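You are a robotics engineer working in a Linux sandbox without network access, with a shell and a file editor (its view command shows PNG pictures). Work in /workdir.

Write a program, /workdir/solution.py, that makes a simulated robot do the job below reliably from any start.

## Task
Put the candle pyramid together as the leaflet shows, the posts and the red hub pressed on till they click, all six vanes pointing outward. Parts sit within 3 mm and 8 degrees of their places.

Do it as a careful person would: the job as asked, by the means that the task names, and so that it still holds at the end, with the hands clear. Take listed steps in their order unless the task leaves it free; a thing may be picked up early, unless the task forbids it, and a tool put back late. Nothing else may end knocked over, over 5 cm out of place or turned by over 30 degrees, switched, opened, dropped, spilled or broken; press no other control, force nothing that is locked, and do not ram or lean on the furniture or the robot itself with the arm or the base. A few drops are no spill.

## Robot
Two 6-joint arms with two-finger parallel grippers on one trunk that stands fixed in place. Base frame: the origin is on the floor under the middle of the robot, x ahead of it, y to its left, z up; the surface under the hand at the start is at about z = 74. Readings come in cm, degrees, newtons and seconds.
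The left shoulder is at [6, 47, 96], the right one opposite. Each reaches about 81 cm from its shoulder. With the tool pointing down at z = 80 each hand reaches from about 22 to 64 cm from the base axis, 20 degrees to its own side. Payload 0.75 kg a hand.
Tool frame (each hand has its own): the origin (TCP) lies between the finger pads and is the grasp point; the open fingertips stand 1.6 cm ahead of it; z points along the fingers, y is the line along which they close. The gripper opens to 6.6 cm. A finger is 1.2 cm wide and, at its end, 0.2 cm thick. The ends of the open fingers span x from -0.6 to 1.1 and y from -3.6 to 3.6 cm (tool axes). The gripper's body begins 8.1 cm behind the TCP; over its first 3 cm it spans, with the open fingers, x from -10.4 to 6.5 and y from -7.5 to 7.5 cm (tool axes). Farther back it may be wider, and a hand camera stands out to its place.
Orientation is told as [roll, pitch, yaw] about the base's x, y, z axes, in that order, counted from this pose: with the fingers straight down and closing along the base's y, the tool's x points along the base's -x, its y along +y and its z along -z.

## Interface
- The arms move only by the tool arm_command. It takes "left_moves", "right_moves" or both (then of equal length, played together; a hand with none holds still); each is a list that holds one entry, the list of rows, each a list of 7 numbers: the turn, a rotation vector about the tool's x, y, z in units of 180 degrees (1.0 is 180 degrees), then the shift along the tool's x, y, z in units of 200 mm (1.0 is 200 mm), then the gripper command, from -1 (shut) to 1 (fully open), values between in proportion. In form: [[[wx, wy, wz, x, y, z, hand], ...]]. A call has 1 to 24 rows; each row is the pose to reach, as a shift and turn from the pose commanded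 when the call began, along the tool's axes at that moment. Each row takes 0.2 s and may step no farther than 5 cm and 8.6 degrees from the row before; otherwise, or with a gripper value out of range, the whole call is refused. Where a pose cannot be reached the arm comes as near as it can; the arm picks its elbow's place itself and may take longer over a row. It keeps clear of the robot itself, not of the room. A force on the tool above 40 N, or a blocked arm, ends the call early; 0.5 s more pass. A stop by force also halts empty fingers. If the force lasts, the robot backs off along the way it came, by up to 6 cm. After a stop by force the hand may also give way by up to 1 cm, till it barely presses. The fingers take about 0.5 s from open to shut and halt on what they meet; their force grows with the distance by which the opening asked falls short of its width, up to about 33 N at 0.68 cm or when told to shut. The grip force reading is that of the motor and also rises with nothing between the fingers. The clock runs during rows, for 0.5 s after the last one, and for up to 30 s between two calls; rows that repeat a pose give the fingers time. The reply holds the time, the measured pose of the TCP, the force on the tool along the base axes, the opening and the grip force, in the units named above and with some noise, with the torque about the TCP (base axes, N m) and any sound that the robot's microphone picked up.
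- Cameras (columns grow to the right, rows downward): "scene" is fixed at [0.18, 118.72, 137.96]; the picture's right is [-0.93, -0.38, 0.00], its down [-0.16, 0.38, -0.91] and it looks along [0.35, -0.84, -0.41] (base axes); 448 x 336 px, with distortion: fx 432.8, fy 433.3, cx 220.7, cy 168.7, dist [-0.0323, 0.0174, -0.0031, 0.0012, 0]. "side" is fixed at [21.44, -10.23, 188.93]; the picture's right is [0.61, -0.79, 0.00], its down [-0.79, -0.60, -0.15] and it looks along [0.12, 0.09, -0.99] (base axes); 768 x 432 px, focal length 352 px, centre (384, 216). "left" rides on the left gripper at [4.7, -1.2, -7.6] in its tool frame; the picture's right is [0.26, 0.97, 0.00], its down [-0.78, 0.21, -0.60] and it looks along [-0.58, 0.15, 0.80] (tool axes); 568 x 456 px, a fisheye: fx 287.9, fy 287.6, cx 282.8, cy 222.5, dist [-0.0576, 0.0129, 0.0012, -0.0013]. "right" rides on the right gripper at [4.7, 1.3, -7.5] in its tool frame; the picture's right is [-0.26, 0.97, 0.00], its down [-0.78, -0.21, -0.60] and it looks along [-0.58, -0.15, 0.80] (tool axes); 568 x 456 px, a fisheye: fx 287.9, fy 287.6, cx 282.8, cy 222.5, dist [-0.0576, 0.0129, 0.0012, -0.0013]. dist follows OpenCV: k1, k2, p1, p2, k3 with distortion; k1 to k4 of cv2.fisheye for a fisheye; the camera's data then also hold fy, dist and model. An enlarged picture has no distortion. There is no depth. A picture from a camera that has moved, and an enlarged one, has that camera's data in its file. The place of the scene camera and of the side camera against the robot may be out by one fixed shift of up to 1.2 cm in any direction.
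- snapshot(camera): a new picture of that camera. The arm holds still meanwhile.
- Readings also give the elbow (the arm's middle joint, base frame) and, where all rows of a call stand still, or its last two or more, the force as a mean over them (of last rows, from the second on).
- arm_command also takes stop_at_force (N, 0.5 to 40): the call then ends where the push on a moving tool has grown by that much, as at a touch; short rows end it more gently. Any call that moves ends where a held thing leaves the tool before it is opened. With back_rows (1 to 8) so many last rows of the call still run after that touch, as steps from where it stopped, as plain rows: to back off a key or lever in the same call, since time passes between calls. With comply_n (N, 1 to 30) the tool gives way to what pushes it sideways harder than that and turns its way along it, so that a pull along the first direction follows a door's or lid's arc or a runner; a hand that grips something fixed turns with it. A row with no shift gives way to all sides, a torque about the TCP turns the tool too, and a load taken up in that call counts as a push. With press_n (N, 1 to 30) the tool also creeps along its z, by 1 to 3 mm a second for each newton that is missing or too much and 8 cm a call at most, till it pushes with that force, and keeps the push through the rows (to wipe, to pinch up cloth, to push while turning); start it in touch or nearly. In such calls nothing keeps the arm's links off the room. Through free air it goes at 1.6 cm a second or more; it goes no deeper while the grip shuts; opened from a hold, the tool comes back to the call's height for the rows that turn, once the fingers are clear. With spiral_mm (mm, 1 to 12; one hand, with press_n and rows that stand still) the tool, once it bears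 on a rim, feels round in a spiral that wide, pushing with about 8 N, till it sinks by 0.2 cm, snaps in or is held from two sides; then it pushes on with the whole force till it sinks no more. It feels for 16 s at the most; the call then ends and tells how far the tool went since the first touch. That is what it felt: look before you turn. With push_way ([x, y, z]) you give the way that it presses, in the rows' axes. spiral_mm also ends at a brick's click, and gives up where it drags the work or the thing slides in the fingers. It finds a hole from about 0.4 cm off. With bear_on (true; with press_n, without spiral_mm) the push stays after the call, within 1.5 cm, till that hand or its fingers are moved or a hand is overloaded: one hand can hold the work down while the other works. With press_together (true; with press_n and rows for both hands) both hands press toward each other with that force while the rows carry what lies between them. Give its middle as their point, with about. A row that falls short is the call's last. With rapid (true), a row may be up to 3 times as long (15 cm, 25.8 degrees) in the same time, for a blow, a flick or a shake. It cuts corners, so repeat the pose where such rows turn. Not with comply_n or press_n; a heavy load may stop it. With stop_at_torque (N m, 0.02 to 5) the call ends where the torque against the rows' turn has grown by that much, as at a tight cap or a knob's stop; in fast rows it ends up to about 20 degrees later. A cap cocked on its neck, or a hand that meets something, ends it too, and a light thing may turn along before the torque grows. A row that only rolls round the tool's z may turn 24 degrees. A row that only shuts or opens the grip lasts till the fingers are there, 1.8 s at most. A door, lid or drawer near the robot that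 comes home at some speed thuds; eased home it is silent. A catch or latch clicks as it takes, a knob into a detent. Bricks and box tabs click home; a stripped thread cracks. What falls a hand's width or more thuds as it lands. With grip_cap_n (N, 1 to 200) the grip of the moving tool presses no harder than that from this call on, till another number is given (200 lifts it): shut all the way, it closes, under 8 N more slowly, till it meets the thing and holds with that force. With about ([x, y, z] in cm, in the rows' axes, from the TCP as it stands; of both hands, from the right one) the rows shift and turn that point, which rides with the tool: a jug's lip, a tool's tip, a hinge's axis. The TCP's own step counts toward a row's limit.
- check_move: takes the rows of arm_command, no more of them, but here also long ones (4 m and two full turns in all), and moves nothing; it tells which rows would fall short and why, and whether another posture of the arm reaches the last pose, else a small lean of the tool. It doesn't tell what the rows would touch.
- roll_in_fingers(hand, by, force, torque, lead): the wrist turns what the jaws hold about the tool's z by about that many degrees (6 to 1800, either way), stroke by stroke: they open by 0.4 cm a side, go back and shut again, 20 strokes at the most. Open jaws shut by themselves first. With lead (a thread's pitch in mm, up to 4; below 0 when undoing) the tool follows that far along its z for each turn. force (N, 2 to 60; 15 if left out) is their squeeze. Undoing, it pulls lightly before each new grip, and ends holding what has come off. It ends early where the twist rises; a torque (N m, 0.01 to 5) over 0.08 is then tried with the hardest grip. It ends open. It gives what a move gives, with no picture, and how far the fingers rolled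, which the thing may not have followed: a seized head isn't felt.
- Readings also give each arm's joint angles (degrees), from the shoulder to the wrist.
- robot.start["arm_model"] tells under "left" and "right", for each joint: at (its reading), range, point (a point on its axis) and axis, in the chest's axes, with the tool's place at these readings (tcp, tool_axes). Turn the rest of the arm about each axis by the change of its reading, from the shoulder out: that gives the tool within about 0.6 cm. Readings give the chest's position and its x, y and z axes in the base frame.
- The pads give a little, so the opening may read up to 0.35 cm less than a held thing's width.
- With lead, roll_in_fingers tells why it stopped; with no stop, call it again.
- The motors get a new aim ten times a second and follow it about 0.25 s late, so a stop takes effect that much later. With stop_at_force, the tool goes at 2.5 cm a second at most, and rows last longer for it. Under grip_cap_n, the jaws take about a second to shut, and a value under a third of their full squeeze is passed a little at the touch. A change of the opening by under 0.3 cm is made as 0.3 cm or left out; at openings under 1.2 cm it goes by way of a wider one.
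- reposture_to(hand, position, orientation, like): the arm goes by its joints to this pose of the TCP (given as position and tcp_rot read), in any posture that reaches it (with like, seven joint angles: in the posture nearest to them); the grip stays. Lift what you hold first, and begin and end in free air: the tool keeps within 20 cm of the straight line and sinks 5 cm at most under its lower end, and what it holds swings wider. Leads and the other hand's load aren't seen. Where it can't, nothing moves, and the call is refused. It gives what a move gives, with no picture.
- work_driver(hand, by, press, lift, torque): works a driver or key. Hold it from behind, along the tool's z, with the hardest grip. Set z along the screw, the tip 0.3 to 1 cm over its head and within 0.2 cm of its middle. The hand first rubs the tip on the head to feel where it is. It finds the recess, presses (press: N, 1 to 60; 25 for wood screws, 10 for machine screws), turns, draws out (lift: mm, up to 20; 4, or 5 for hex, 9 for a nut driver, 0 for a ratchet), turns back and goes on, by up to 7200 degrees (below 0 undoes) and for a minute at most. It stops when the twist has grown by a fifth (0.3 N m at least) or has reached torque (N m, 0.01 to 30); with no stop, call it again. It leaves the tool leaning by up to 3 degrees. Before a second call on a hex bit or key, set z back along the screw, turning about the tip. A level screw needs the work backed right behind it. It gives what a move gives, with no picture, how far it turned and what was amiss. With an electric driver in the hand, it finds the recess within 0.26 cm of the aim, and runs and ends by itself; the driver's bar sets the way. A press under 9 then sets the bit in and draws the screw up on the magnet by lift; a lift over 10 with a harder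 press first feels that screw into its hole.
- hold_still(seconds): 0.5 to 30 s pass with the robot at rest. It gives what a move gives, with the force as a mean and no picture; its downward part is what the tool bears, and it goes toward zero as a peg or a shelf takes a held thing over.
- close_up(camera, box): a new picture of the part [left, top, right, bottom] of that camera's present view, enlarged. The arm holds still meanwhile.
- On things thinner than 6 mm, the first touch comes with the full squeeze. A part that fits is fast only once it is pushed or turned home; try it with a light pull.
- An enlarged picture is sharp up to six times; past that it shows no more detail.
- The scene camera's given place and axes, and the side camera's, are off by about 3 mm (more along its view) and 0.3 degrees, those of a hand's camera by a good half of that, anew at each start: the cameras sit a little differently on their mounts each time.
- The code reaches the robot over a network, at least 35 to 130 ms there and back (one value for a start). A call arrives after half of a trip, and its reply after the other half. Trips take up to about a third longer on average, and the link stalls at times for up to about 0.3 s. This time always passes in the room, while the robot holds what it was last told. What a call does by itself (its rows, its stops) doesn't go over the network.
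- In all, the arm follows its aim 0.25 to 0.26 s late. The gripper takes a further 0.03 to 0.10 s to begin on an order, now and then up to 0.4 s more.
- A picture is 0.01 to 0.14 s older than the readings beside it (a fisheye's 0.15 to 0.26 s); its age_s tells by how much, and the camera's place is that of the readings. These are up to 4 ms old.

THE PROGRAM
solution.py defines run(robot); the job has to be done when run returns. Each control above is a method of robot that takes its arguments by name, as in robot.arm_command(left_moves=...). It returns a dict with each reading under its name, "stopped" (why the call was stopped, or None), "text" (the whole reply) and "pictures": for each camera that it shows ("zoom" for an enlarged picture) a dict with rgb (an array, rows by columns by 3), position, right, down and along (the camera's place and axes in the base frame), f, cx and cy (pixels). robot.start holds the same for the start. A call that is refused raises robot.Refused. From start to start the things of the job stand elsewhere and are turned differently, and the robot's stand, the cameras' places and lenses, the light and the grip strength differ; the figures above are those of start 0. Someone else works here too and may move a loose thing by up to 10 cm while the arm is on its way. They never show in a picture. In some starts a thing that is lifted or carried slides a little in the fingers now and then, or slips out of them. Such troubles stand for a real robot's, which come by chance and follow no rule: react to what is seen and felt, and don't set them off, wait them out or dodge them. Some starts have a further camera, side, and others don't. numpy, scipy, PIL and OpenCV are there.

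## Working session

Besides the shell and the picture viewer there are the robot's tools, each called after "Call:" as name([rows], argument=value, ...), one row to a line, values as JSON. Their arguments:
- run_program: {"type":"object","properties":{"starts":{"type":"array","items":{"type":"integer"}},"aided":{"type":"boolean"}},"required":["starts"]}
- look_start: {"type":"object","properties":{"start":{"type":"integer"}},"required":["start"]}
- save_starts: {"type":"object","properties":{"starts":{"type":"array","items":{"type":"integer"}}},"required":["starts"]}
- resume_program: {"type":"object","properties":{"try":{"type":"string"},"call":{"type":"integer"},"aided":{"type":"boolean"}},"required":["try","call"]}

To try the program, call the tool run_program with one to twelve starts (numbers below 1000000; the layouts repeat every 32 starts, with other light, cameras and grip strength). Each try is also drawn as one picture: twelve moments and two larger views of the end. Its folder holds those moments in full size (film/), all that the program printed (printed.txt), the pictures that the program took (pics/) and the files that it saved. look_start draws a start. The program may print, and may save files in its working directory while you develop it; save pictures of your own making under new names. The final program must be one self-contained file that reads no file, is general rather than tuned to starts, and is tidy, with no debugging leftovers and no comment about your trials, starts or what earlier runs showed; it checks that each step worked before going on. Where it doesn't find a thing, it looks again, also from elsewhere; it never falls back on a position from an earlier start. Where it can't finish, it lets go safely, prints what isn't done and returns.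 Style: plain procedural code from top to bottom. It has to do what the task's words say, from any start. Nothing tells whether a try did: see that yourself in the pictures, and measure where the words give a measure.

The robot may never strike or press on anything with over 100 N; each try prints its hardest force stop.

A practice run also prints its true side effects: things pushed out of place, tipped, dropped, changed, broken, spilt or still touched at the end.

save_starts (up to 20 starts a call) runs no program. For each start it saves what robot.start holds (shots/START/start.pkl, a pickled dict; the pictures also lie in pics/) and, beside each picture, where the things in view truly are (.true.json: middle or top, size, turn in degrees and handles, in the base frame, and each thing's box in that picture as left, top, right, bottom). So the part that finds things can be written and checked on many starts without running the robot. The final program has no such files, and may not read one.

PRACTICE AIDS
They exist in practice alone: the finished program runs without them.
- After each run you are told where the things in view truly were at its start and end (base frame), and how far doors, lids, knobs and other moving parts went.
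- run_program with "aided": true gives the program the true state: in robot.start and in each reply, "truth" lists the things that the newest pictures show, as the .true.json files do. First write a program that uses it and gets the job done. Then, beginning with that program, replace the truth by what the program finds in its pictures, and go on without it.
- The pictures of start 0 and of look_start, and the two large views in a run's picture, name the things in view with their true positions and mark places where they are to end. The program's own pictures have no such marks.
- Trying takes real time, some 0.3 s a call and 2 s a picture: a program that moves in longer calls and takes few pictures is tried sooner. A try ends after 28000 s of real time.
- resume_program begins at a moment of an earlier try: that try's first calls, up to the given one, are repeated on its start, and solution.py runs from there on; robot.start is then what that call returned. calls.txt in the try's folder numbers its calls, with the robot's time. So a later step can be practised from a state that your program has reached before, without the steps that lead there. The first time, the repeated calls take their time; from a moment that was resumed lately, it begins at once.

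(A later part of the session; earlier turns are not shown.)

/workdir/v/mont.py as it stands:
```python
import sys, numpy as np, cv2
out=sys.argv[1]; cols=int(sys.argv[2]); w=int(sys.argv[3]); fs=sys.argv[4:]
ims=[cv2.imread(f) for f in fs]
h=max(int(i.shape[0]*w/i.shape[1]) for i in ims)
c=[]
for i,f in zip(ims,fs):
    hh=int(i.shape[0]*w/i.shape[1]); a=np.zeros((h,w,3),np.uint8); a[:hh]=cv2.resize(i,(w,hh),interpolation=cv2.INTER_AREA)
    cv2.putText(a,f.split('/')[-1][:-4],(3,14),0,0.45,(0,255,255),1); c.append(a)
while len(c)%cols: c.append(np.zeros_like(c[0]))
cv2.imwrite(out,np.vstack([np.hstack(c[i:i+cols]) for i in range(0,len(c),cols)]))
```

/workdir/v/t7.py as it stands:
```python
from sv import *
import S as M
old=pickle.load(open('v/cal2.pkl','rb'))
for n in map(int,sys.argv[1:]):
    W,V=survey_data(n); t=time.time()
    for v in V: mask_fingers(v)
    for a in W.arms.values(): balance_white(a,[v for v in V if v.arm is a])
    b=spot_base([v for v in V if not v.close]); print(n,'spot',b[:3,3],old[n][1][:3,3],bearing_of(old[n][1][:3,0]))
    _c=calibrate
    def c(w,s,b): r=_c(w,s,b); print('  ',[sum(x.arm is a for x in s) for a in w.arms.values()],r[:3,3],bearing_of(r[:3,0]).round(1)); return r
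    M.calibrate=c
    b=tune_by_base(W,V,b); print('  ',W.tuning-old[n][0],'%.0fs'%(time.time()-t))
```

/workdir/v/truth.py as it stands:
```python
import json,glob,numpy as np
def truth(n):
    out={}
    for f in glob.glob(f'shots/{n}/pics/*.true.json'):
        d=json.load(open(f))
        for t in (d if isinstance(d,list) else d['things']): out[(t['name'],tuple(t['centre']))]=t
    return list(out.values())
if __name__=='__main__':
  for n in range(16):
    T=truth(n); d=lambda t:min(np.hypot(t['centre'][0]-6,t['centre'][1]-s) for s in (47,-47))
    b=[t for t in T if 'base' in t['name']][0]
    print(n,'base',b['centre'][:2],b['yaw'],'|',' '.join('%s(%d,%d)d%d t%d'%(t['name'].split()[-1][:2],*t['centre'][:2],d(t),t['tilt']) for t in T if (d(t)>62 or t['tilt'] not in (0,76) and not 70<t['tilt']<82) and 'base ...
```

View /workdir/runs/030_start5/film.png

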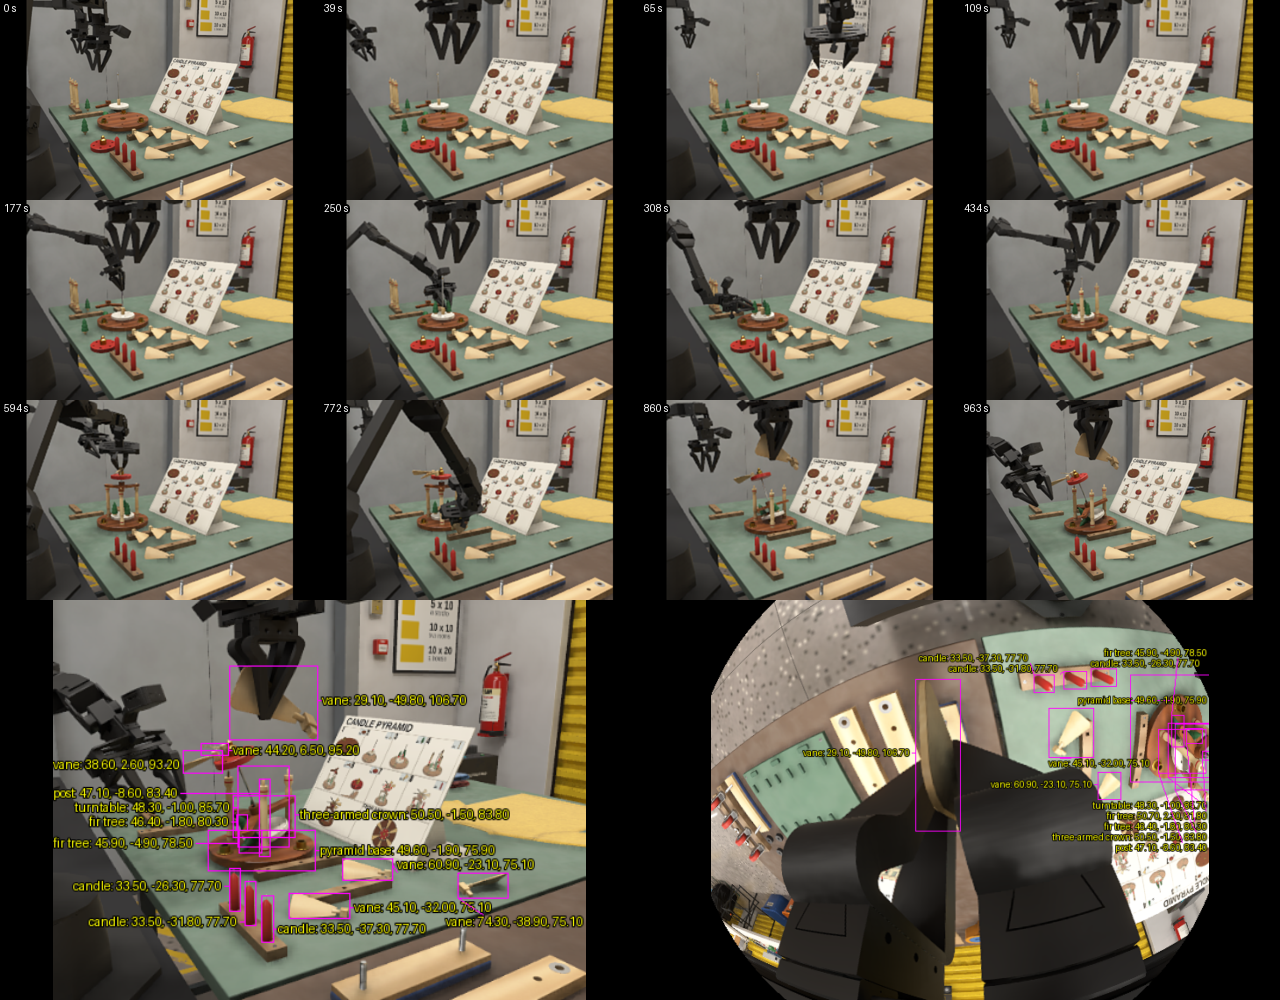

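```bash
cd /workdir && awk -F'[][ ]' '$2>=488 || /STOP/' runs/030_start5/printed.txt | grep -v 'push ' | cut -c1-330 | head -48
```

```text
   [211] arm_command STOP=None ['heard: snap']
   [241] arm_command STOP=None ['heard: snap']
   [270] arm_command STOP=None ['heard: snap']
   [303] arm_command STOP=None ['heard: pop']
   [304] arm_command STOP=None ['heard: snap']
   [338] arm_command STOP=None ['heard: snap']
[488 768s] pick vane True open [2.42, 1.1] clicks 4 (14s)
[489 768s]   d116 fit vane r 0.68 n142 turn [-0.8 -1.2 -0.2] shift [-0.14 -0.02 -0.  ] 0.1s
[489 768s] next_way == vane cost 1.0 place by 0 tilt 45 (0s)
[494 780s]   d118 seat vane 0.69/297 [-16.  13. 341.] [-0.4 -0.6  0.2]
[497 782s]   d120 seat vane 0.67/297 [ -6.   4. 214.] [-0.1  0.4 -0.4]
[502 788s]   d121 amiss vane 0.67/283 0.47/86 [ 5. -5. 66.] [-0.2  0.6 -1.2]
[508 797s]   d122 amiss vane 0.62/308 0.66/167 [ 34. -41. -16.] [ 2.1  0.9 -1.1]
[508 797s] sits_well vane False (2s)
[508 797s] place vane False open [6.58, 2.5] clicks 4 (47s)
[508 797s] next_way == vane cost 5.4 pick by 0 right tilt 106 w0.2/0.2 at [49. -0.] (1s)
[512 813s]   d123 fit vane r 0.47 n182 turn [-0.1  1.6  3.6] shift [-0.43  0.25 -0.06] 0.1s
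[514 815s]   d124 fit vane r 0.47 n355 turn [-1.1 -0.5  3.1] shift [0.36 0.32 0.18] 0.1s
[517 821s] pick vane True open [6.58, 0.07] clicks 4 (34s)
[518 821s]   d125 fit vane r 0.36 n125 turn [-0.9  2.7 -2.3] shift [0.19 0.03 0.04] 0.1s
[518 821s] next_way == vane cost 4.4 pass by 0 w1.2 (0s)
   [519] arm_command STOP=None ['heard: pop']
[523 834s]   d126 fit vane l 0.20 n146 turn [-0.8 -1.2 -0.9] shift [0.76 0.7  0.66] 0.1s
[523 834s] hand_over vane False open [3.2, 0.5] clicks 3 (34s)
[524 834s]   d127 fit vane r 0.18 n141 turn [-2.1  0.   1.1] shift [-0.26  0.23 -0.73] 0.1s
[537 860s]   d128 fit base l 0.07 n1468 turn [-0.8 -0.2 -0.6] shift [ 0.12  0.13 -0.01] 0.4s
[537 860s]   d129 fit turntable l 0.09 n1249 turn [  0.    3.2 -14.2] shift [ 0.13 -0.28 -0.24] 3.7s
[537 860s]   d130 fit tree l 0.05 n331 turn [-0.1 -0.3 -0. ] shift [ 0.03  0.1  -0.02] 0.1s
[537 860s]   d131 fit tree l 0.11 n228 turn [-0.6  0.3 -0. ] shift [ 0.31  0.04 -0.17] 0.1s
[537 860s]   d132 fit tree l 0.14 n274 turn [-1.  -0.8  0. ] shift [-0.49 -0.15 -0.02] 0.1s
[537 860s]   d133 fit post l 0.09 n457 turn [ 0.2 -0.3 -0. ] shift [-0.1   0.14  0.01] 0.2s
[537 860s]   d134 fit post l 0.06 n139 turn [-0.2  0.3  0. ] shift [-0.08 -0.08 -0.01] 0.1s
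[537 860s]   d135 fit post l 0.10 n429 turn [ 2.7 -1.4 -0. ] shift [0.49 0.27 0.29] 0.1s
[537 860s]   d136 fit crown l 0.07 n384 turn [ 0.1  1.  -0. ] shift [ 0.15  0.01 -0.04] 0.1s
[537 860s]   d137 fit vane l 0.58 n456 turn [-3.3 -0.6  1.6] shift [-0.06 -0.36 -0.25] 0.1s
[537 860s]   d138 fit candle l 0.70 n78 turn [-0.   0.7 -0. ] shift [-0.12 -0.03 -0.05] 0.0s
[537 860s]   d139 fit candle l 0.74 n126 turn [ 0.5  0.9 -0. ] shift [-0.07 -0.05  0.04] 0.0s
[537 860s]   d140 fit candle l 0.81 n126 turn [ 0.1 -0.4  0. ] shift [-0.07 -0.15 -0.04] 0.0s
[539 868s]   d141 amiss NOT SEEN turntable 0.09/386 0.10/437
[539 868s] sits_well turntable False (2s)
[541 870s]   d142 amiss NOT SEEN post 0.09/384 0.13/179
[541 870s] sits_well post False (2s)
[544 879s]   d143 amiss NOT SEEN post 0.09/350 0.23/188
[544 879s] sits_well post False (2s)
[546 881s]   d144 amiss NOT SEEN post 0.18/452 0.12/179
[546 881s] sits_well post False (2s)
[548 883s]   d145 amiss NOT SEEN crown 0.09/311 0.11/264
[548 883s] sits_well crown False (2s)
```

```bash
cd /workdir && awk -F'[][ ]' '($2>=260 && $2<=305)||($2>=376&&$2<=382)||($2>=644&&$2<=686)' runs/030_start0/printed.txt | cut -c1-150; R=runs/030_start0; python3 v/mont.py v/a.png 3 420 $R/d07[1-3]_* runs/030_start5/d079* runs/030_start5/d122* $R/d189*; python3 -c "
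import cv2;print(cv2.imread('/workdir/runs/030_start0/d189_amiss.jpg').shape)"
```

```text
[260 436s]   d47 fit post l 0.54 n162 turn [ 0.1 -2.2  0. ] shift [-0.06 -0.08  0.17] 0.1s
[260 436s] next_way == post cost 1.7 place by 0 tilt 12 (0s)
[263 448s]   d48 seat post 0.67/320 [ 29.  10. 374.] [-0.2 -0.2  0. ]
[265 450s]   d49 seat post 0.66/242 [ 17.  15. 216.] [ 0.6 -2.5  0. ]
[272 457s]   d50 amiss post 0.65/239 0.48/136 [ 11. -11. 143.] [ 1.  -2.6  0. ]
[274 460s]   d51 seat post 0.67/260 [  2.  28. 243.] [ 0.6  0.2 -0. ]
[282 468s]   d52 amiss post 0.66/247 0.49/140 [  5.  -2. 135.] [ 1.2  0.7 -0. ]
[286 475s]   d54 seat post 0.64/418 [-63.  32. 182.] [ 0.4  4.7 -0. ]
[296 487s]   d55 amiss post 0.66/394 0.66/113 [ -2. -25.  54.] [-0.9  5.1  0. ]
[299 492s]     push 5 [0. 0.] read [-8.  8. -8.] [-0.  -0.5  1.1 -0.  -0.7 -0.2] [ 1.8 -1.7 10.8]
[300 493s]     push 8 [0. 0.] read [-12.  11. -12.] [ 0.  -0.3  0.7 -0.2 -0.2 -0.2] [ 3.8 -4.6 13.9]
[301 495s]     push 11 [0. 0.] read [-53.   5. -21.] [-0.2 -0.5  1.2 -0.6 -0.1 -0.3] [-1.9  2.5 17.2]
[302 497s]     push 0 [0. 0.] read [-28. -16.  -1.] [-0.2 -0.2  0.4 -0.2 -0.2 -0.1] [ 1.5 -3.6  3.2]
[305 502s]   d56 amiss post 0.67/416 0.66/178 [  4. -18.   8.] [-1.4 -0.4  0. ]
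[305 502s] sits_well post True (2s)
[305 502s] place post True open [2.73, 6.6] clicks 3 (112s)
[305 502s] next_way == crown cost 0.9 pick by 0 left tilt 10 w2.4/2.4 at [53. 41.] (0s)
[376 598s]   d77 amiss hub 0.65/380 0.80/310 [ 4. 15. -9.] [0.3 0.2 0. ]
[376 598s] sits_well hub True (2s)
[376 598s] place hub True open [3.44, 6.6] clicks 4 (70s)
[376 598s] next_way == vane cost 4.4 pick by 0 right tilt 47 w0.2/0.2 at [ 35. -42.] (1s)
[381 609s]   d78 fit vane r 0.23 n223 turn [-0.6  0.1 -0.6] shift [-0.16  0.13  0.11] 0.1s
[381 609s] pick vane False open [3.44, 2.29] clicks 4 (12s)
[644 1053s]   d149 fit vane l 0.86 n107 turn [ 0.4 -0.   1. ] shift [ 0.12 -0.09  0.03] 0.1s
[644 1053s] next_way == vane cost 1.0 place by 0 tilt 30 (0s)
[649 1065s]   d151 seat vane 0.56/316 [-36.  13. 317.] [-0.   0.2  0.1]
[652 1068s]   d153 seat vane 0.56/317 [ -2.   9. 244.] [ 0.1 -0.2 -0.1]
[661 1078s]   d154 amiss vane 0.53/304 0.45/80 [ 17.   6. 122.] [-0.3 -1.6  1.1]
[664 1080s]   d156 seat vane 0.53/330 [  6.  -4. 198.] [ 0.3 -0.   0.2]
[671 1088s]   d157 amiss vane 0.52/303 0.40/75 [ 15.  -1. 121.] [-0.7 -2.5  1.3]
[674 1090s]   d159 seat vane 0.52/328 [  2.   6. 226.] [ 0.2 -0.   0.3]
[680 1097s]   d160 amiss vane 0.50/312 0.39/61 [ 0. 11. 44.] [0.6 0.1 1.8]
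[686 1105s]   d161 amiss vane 0.50/288 0.66/156 [16. 22. -5.] [-2.  -0.7  1.5]
[686 1105s] sits_well vane True (2s)
[686 1105s] place vane True open [2.48, 6.6] clicks 4 (109s)
[686 1105s] next_way == vane cost 13.6 pick by 120 right tilt 27 w0.7/0.2 at [ 48. -17.] (2s)
(568, 568, 3)
```

```bash
cd /workdir && R=runs/030_start0; python3 v/mont.py v/a.png 3 480 $R/d078_* $R/d050* $R/d154* runs/030_start5/d079* runs/030_start5/d122* $R/d189*
```

```text
(no output)
```

View /workdir/v/a.png

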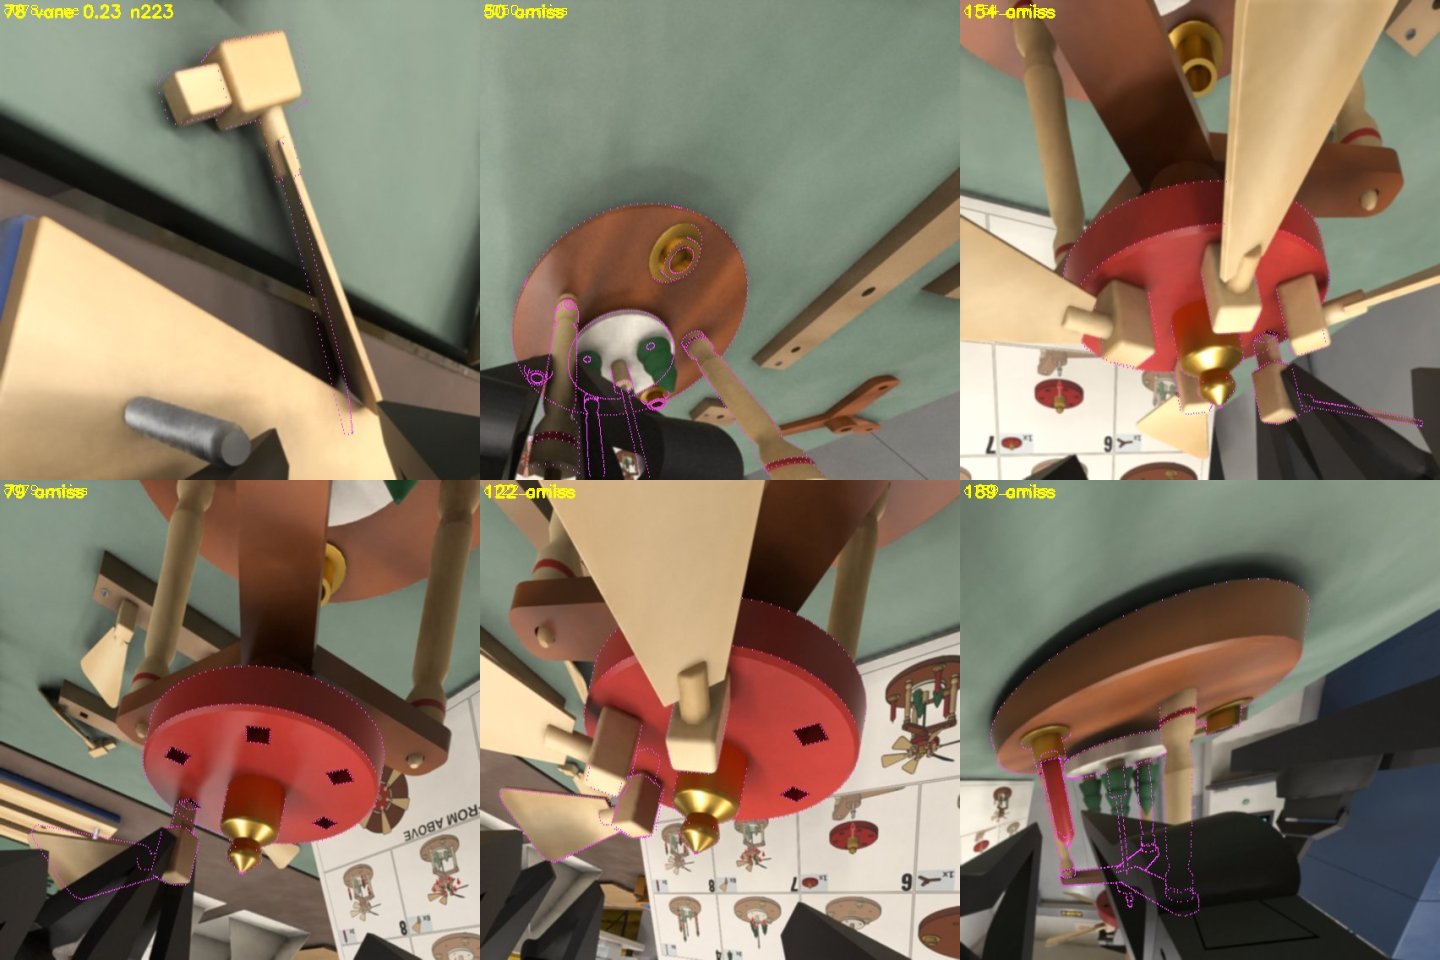

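```bash
cd /workdir && mkdir -p /tmp/bak && tar czf /tmp/bak/src_0215.tgz src v/*.py && cat v/sv.py v/t4.py v/t9.py; grep -n "\.rgb\|\.maps\|paint_map" src/*.py v/sv.py v/t4.py v/t7.py v/t9.py | cut -c1-140
```

```text
from devv import *
from truth import truth
import glob,os
from PIL import Image
class Fake:
    def __init__(s,n): s.start=pickle.load(open(f'/workdir/shots/{n}/start.pkl','rb'))
def survey_data(n):
    d=sorted(glob.glob(f'/workdir/runs/*_start{n}/views.pkl'))[-1]; W=new_world(Fake(n)); views=[]
    for r,fn in zip(pickle.load(open(d,'rb')),sorted(glob.glob(os.path.dirname(d)+'/pics/*_zoom.png')),strict=True):
        rgb=np.array(Image.open(fn).convert('RGB'))
        v=view_of(dict(rgb=rgb,f=r['f'],cx=r['centre'][0],cy=r['centre'][1]),np.ones(3,np.float32)); v.arm,v.joints,v.opening,v.read=W.arms[r['side']],r['joints'],r['opening'],r['read']; v.close=r['base']; locate(v); views.append(v)
    return W,views
def calibrated(n):
    W,V=survey_data(n); W.tuning,W.base=pickle.load(open('/workdir/v/cal2.pkl','rb'))[n]; W.table=W.base[2,3]-2.4
    for k,a in enumerate(W.arms.values()): a.offsets=W.tuning[12*k:12*k+6]; a.mount=nudged(a.given_mount,W.tuning[12*k+6:12*k+12],a.given_mount[:3,3]); take_reading(a,W.robot.start)
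    for v in V:
        locate(v)
        for c in finger_corners(v.opening+0.0): cv2.fillConvexPoly(v.blind,cv2.convexHull(project(v,apply(v.tool,c)).astype(np.int32)),1)
    for a in W.arms.values(): balance_white(a,[v for v in V if v.arm is a])
    return W,V
def mosaic(V,z,res=0.1,x0=20,x1=90,y0=-62,y1=52,far=60):
    X,Y=np.meshgrid(np.arange(x1,x0,-res),np.arange(y1,y0,-res),indexing='ij'); P=np.stack([X,Y,0*X+z],-1); ims=[]
    for v in V:
        px=project(v,P).astype(np.float32); ok=in_sight(v,px)&(norm(P-v.pose[:3,3],axis=-1)<far)
        im=cv2.remap(v.rgb,px,None,cv2.INTER_LINEAR); im[~ok]=np.nan; ims.append(im.astype(np.float16))
    import warnings; warnings.simplefilter('ignore')
    return np.nan_to_num(np.nanmedian(np.array(ims),0)).clip(0,255).astype(np.uint8)[:,:,::-1].copy()
from sv import *
import w0
def show(W,V,res=0.12):
    m=mosaic(V,75.6,res)
    for p in W.parts:
        P=apply(pose_of(p),SHAPES[p.kind].edges[:,:3]); 
        for x,y,z in P:
            if 20<x<89.8 and -61.8<y<52: m[int((90-x)/res),int((52-y)/res)]=(255,0,255) if p.kind in STEPS else (255,255,0)
    return m
if __name__=='__main__':
  ims=[]
  for n in map(int,sys.argv[1:]):
    W,V=calibrated(n); W.parts=[new_part('base',W.base)]; t=time.time(); F=paint_field(V,W.table); W.mat=mat_of(F); print(n,'field %.1f'%(time.time()-t)); O=w0.offline(n); sh=W.base[:3,3]-O.parts[0].pose[:3,3]
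    for kind in LYING:
        t=time.time(); gs=find(W,V,F,kind,LYING[kind][0]); W.parts+=[new_part(kind,g.pose) for g in gs]; txt=''
        for g in gs:
            o=[p for p in O.parts if p.kind==kind and kind!='hub']; txt+=' %.2f'%g.score
            if o:
                p=min(o,key=lambda p:norm(apply(p.pose,MIDDLES[kind])+sh-apply(g.pose,MIDDLES[kind]))); txt+='(%.1f,%d)'%(norm(apply(p.pose,MIDDLES[kind])+sh-apply(g.pose,MIDDLES[kind])),angle(p.pose[:3,2],g.pose[:3,2]))
        print('  ',kind,'MISSING'*(len(gs)<LYING[kind][0]),txt,'%.1fs'%(time.time()-t))
    ims.append(show(W,V))
  grid(ims,2)
# planner coverage on detected worlds
from sv import *
import os
def detected(n):
    W,V=calibrated(n); W.parts=[new_part('base',W.base)]; fn='/tmp/det%d.pkl'%n
    if not os.path.exists(fn):
        take_stock(W,V); pickle.dump((W.mat,[(p.kind,p.pose) for p in W.parts]),open(fn,'wb'))
    W.mat,ps=pickle.load(open(fn,'rb')); W.parts=[new_part(*p) for p in ps]; W.unknown=0; W.fixtures=np.zeros((0,3))
    return W
def cls(g):
    y=g.shut[:3,1]; return ('side' if abs(y[1])>.99 else 'peg' if abs(y[0])>.99 else 'len' if abs(y[2])>.99 else 'blade' if abs(y[2])>.7 else 'edge')+'%d'%norm(turn_of(inv(g.pose)@g.shut))
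if __name__=='__main__':
  print({k:len(g) for k,g in GRASPS.items()})
  for n in map(int,sys.argv[1:]):
    W=detected(n); base=W.parts[0]
    costs={by: cup_strain(W,base.pose@spin(by*EZ))+abs(by)/40 for by in range(-60,61,5)}; by=min(costs,key=costs.get)
    print('start',n,base.pose[:2,3],'turn',by,'%.1f %.1f'%(costs[by],costs[0]))
    if costs[by]<costs[0]-1.5: w=way_round(W,base,by); print('   way round',w.cost); turn_in_mind(W,base,by)
    for kind,step in STEPS.items():
        while free_seats(W,kind):
            t=time.time(); w=next_way(W,kind); txt=''
            if w.cost<np.inf and w.by: turn_in_mind(W,first_of(W,step.parent),w.by); txt='swing %d (%.1f) '%(w.by,way_round(W,first_of(W,step.parent),w.by).cost); w=next_way(W,kind)
            if np.isinf(w.cost): print('  ',kind,'NO WAY','%.1fs'%(time.time()-t)); part=[p for p in W.parts if p.kind==kind and is_loose(p)][0]; part.seat=free_seats(W,kind)[0]
            else:
                part=w.part; s=new_search(W,kind,seats_to_fill(W,kind)); t=time.time()-t
                arm,g=w.arm,w.grasp; txt+='%s pick tilt %d'%(arm.side,angle(w.stance.pose[:3,2],-EZ))+' %s w%.1f c%.1f'%(cls(g) if kind=='vane' else '',g.width,w.stance.cost)
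                for p in (2,1,0):
                    o=way_on(s,arm,g.plain,p)
                    if o.act=='place': txt+=' place tilt %d cost %.1f'%(angle(o.stance.pose[:3,2],-EZ),o.cost); break
                    txt+=' pass(%.1f %s)'%(o.meeting.cost,cls(o.grasp) if kind=='vane' else ''); arm,g=other_arm(W,arm),o.grasp
                print('  ',kind,part.pose[:2,3].round(),'%.1f'%w.cost,txt,'%.0fs'%t); part.seat=o.seat
            part.parent=first_of(W,step.parent)
src/c_fit.py:33:def paint_map(view, paint):
src/c_fit.py:35:    if "tones" not in view.maps:
src/c_fit.py:36:        view.maps["tones"] = tones(cv2.resize(view.rgb, None, fx=0.5, fy=0.5, interpolation=cv2.INTER_AREA))
src/c_fit.py:37:    if paint not in view.maps:
src/c_fit.py:38:        view.maps[paint] = likeness(view.maps["tones"], PAINT_TABLE[PAINTS.index(paint)])
src/c_fit.py:39:    return view.maps[paint]
src/c_fit.py:66:    colour = sum(cv2.remap(view.rgb, (spots + k * along).astype(np.float32), None, cv2.INTER_LINEAR,
src/c_fit.py:97:        image = cv2.GaussianBlur(paint_map(view, PAINTS[paint]), (0, 0), 1.2)
src/i2_find.py:43:        maps = np.stack([paint_map(view, paint) * seen for paint in FIELD_PAINTS] + [seen], -1)
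src/n_survey.py:54:    pixels = np.hstack([view.rgb[::6, ::6] for view in views])
src/n_survey.py:59:        view.rgb *= gains
v/sv.py:25:        im=cv2.remap(v.rgb,px,None,cv2.INTER_LINEAR); im[~ok]=np.nan; ims.append(im.astype(np.float16))
```

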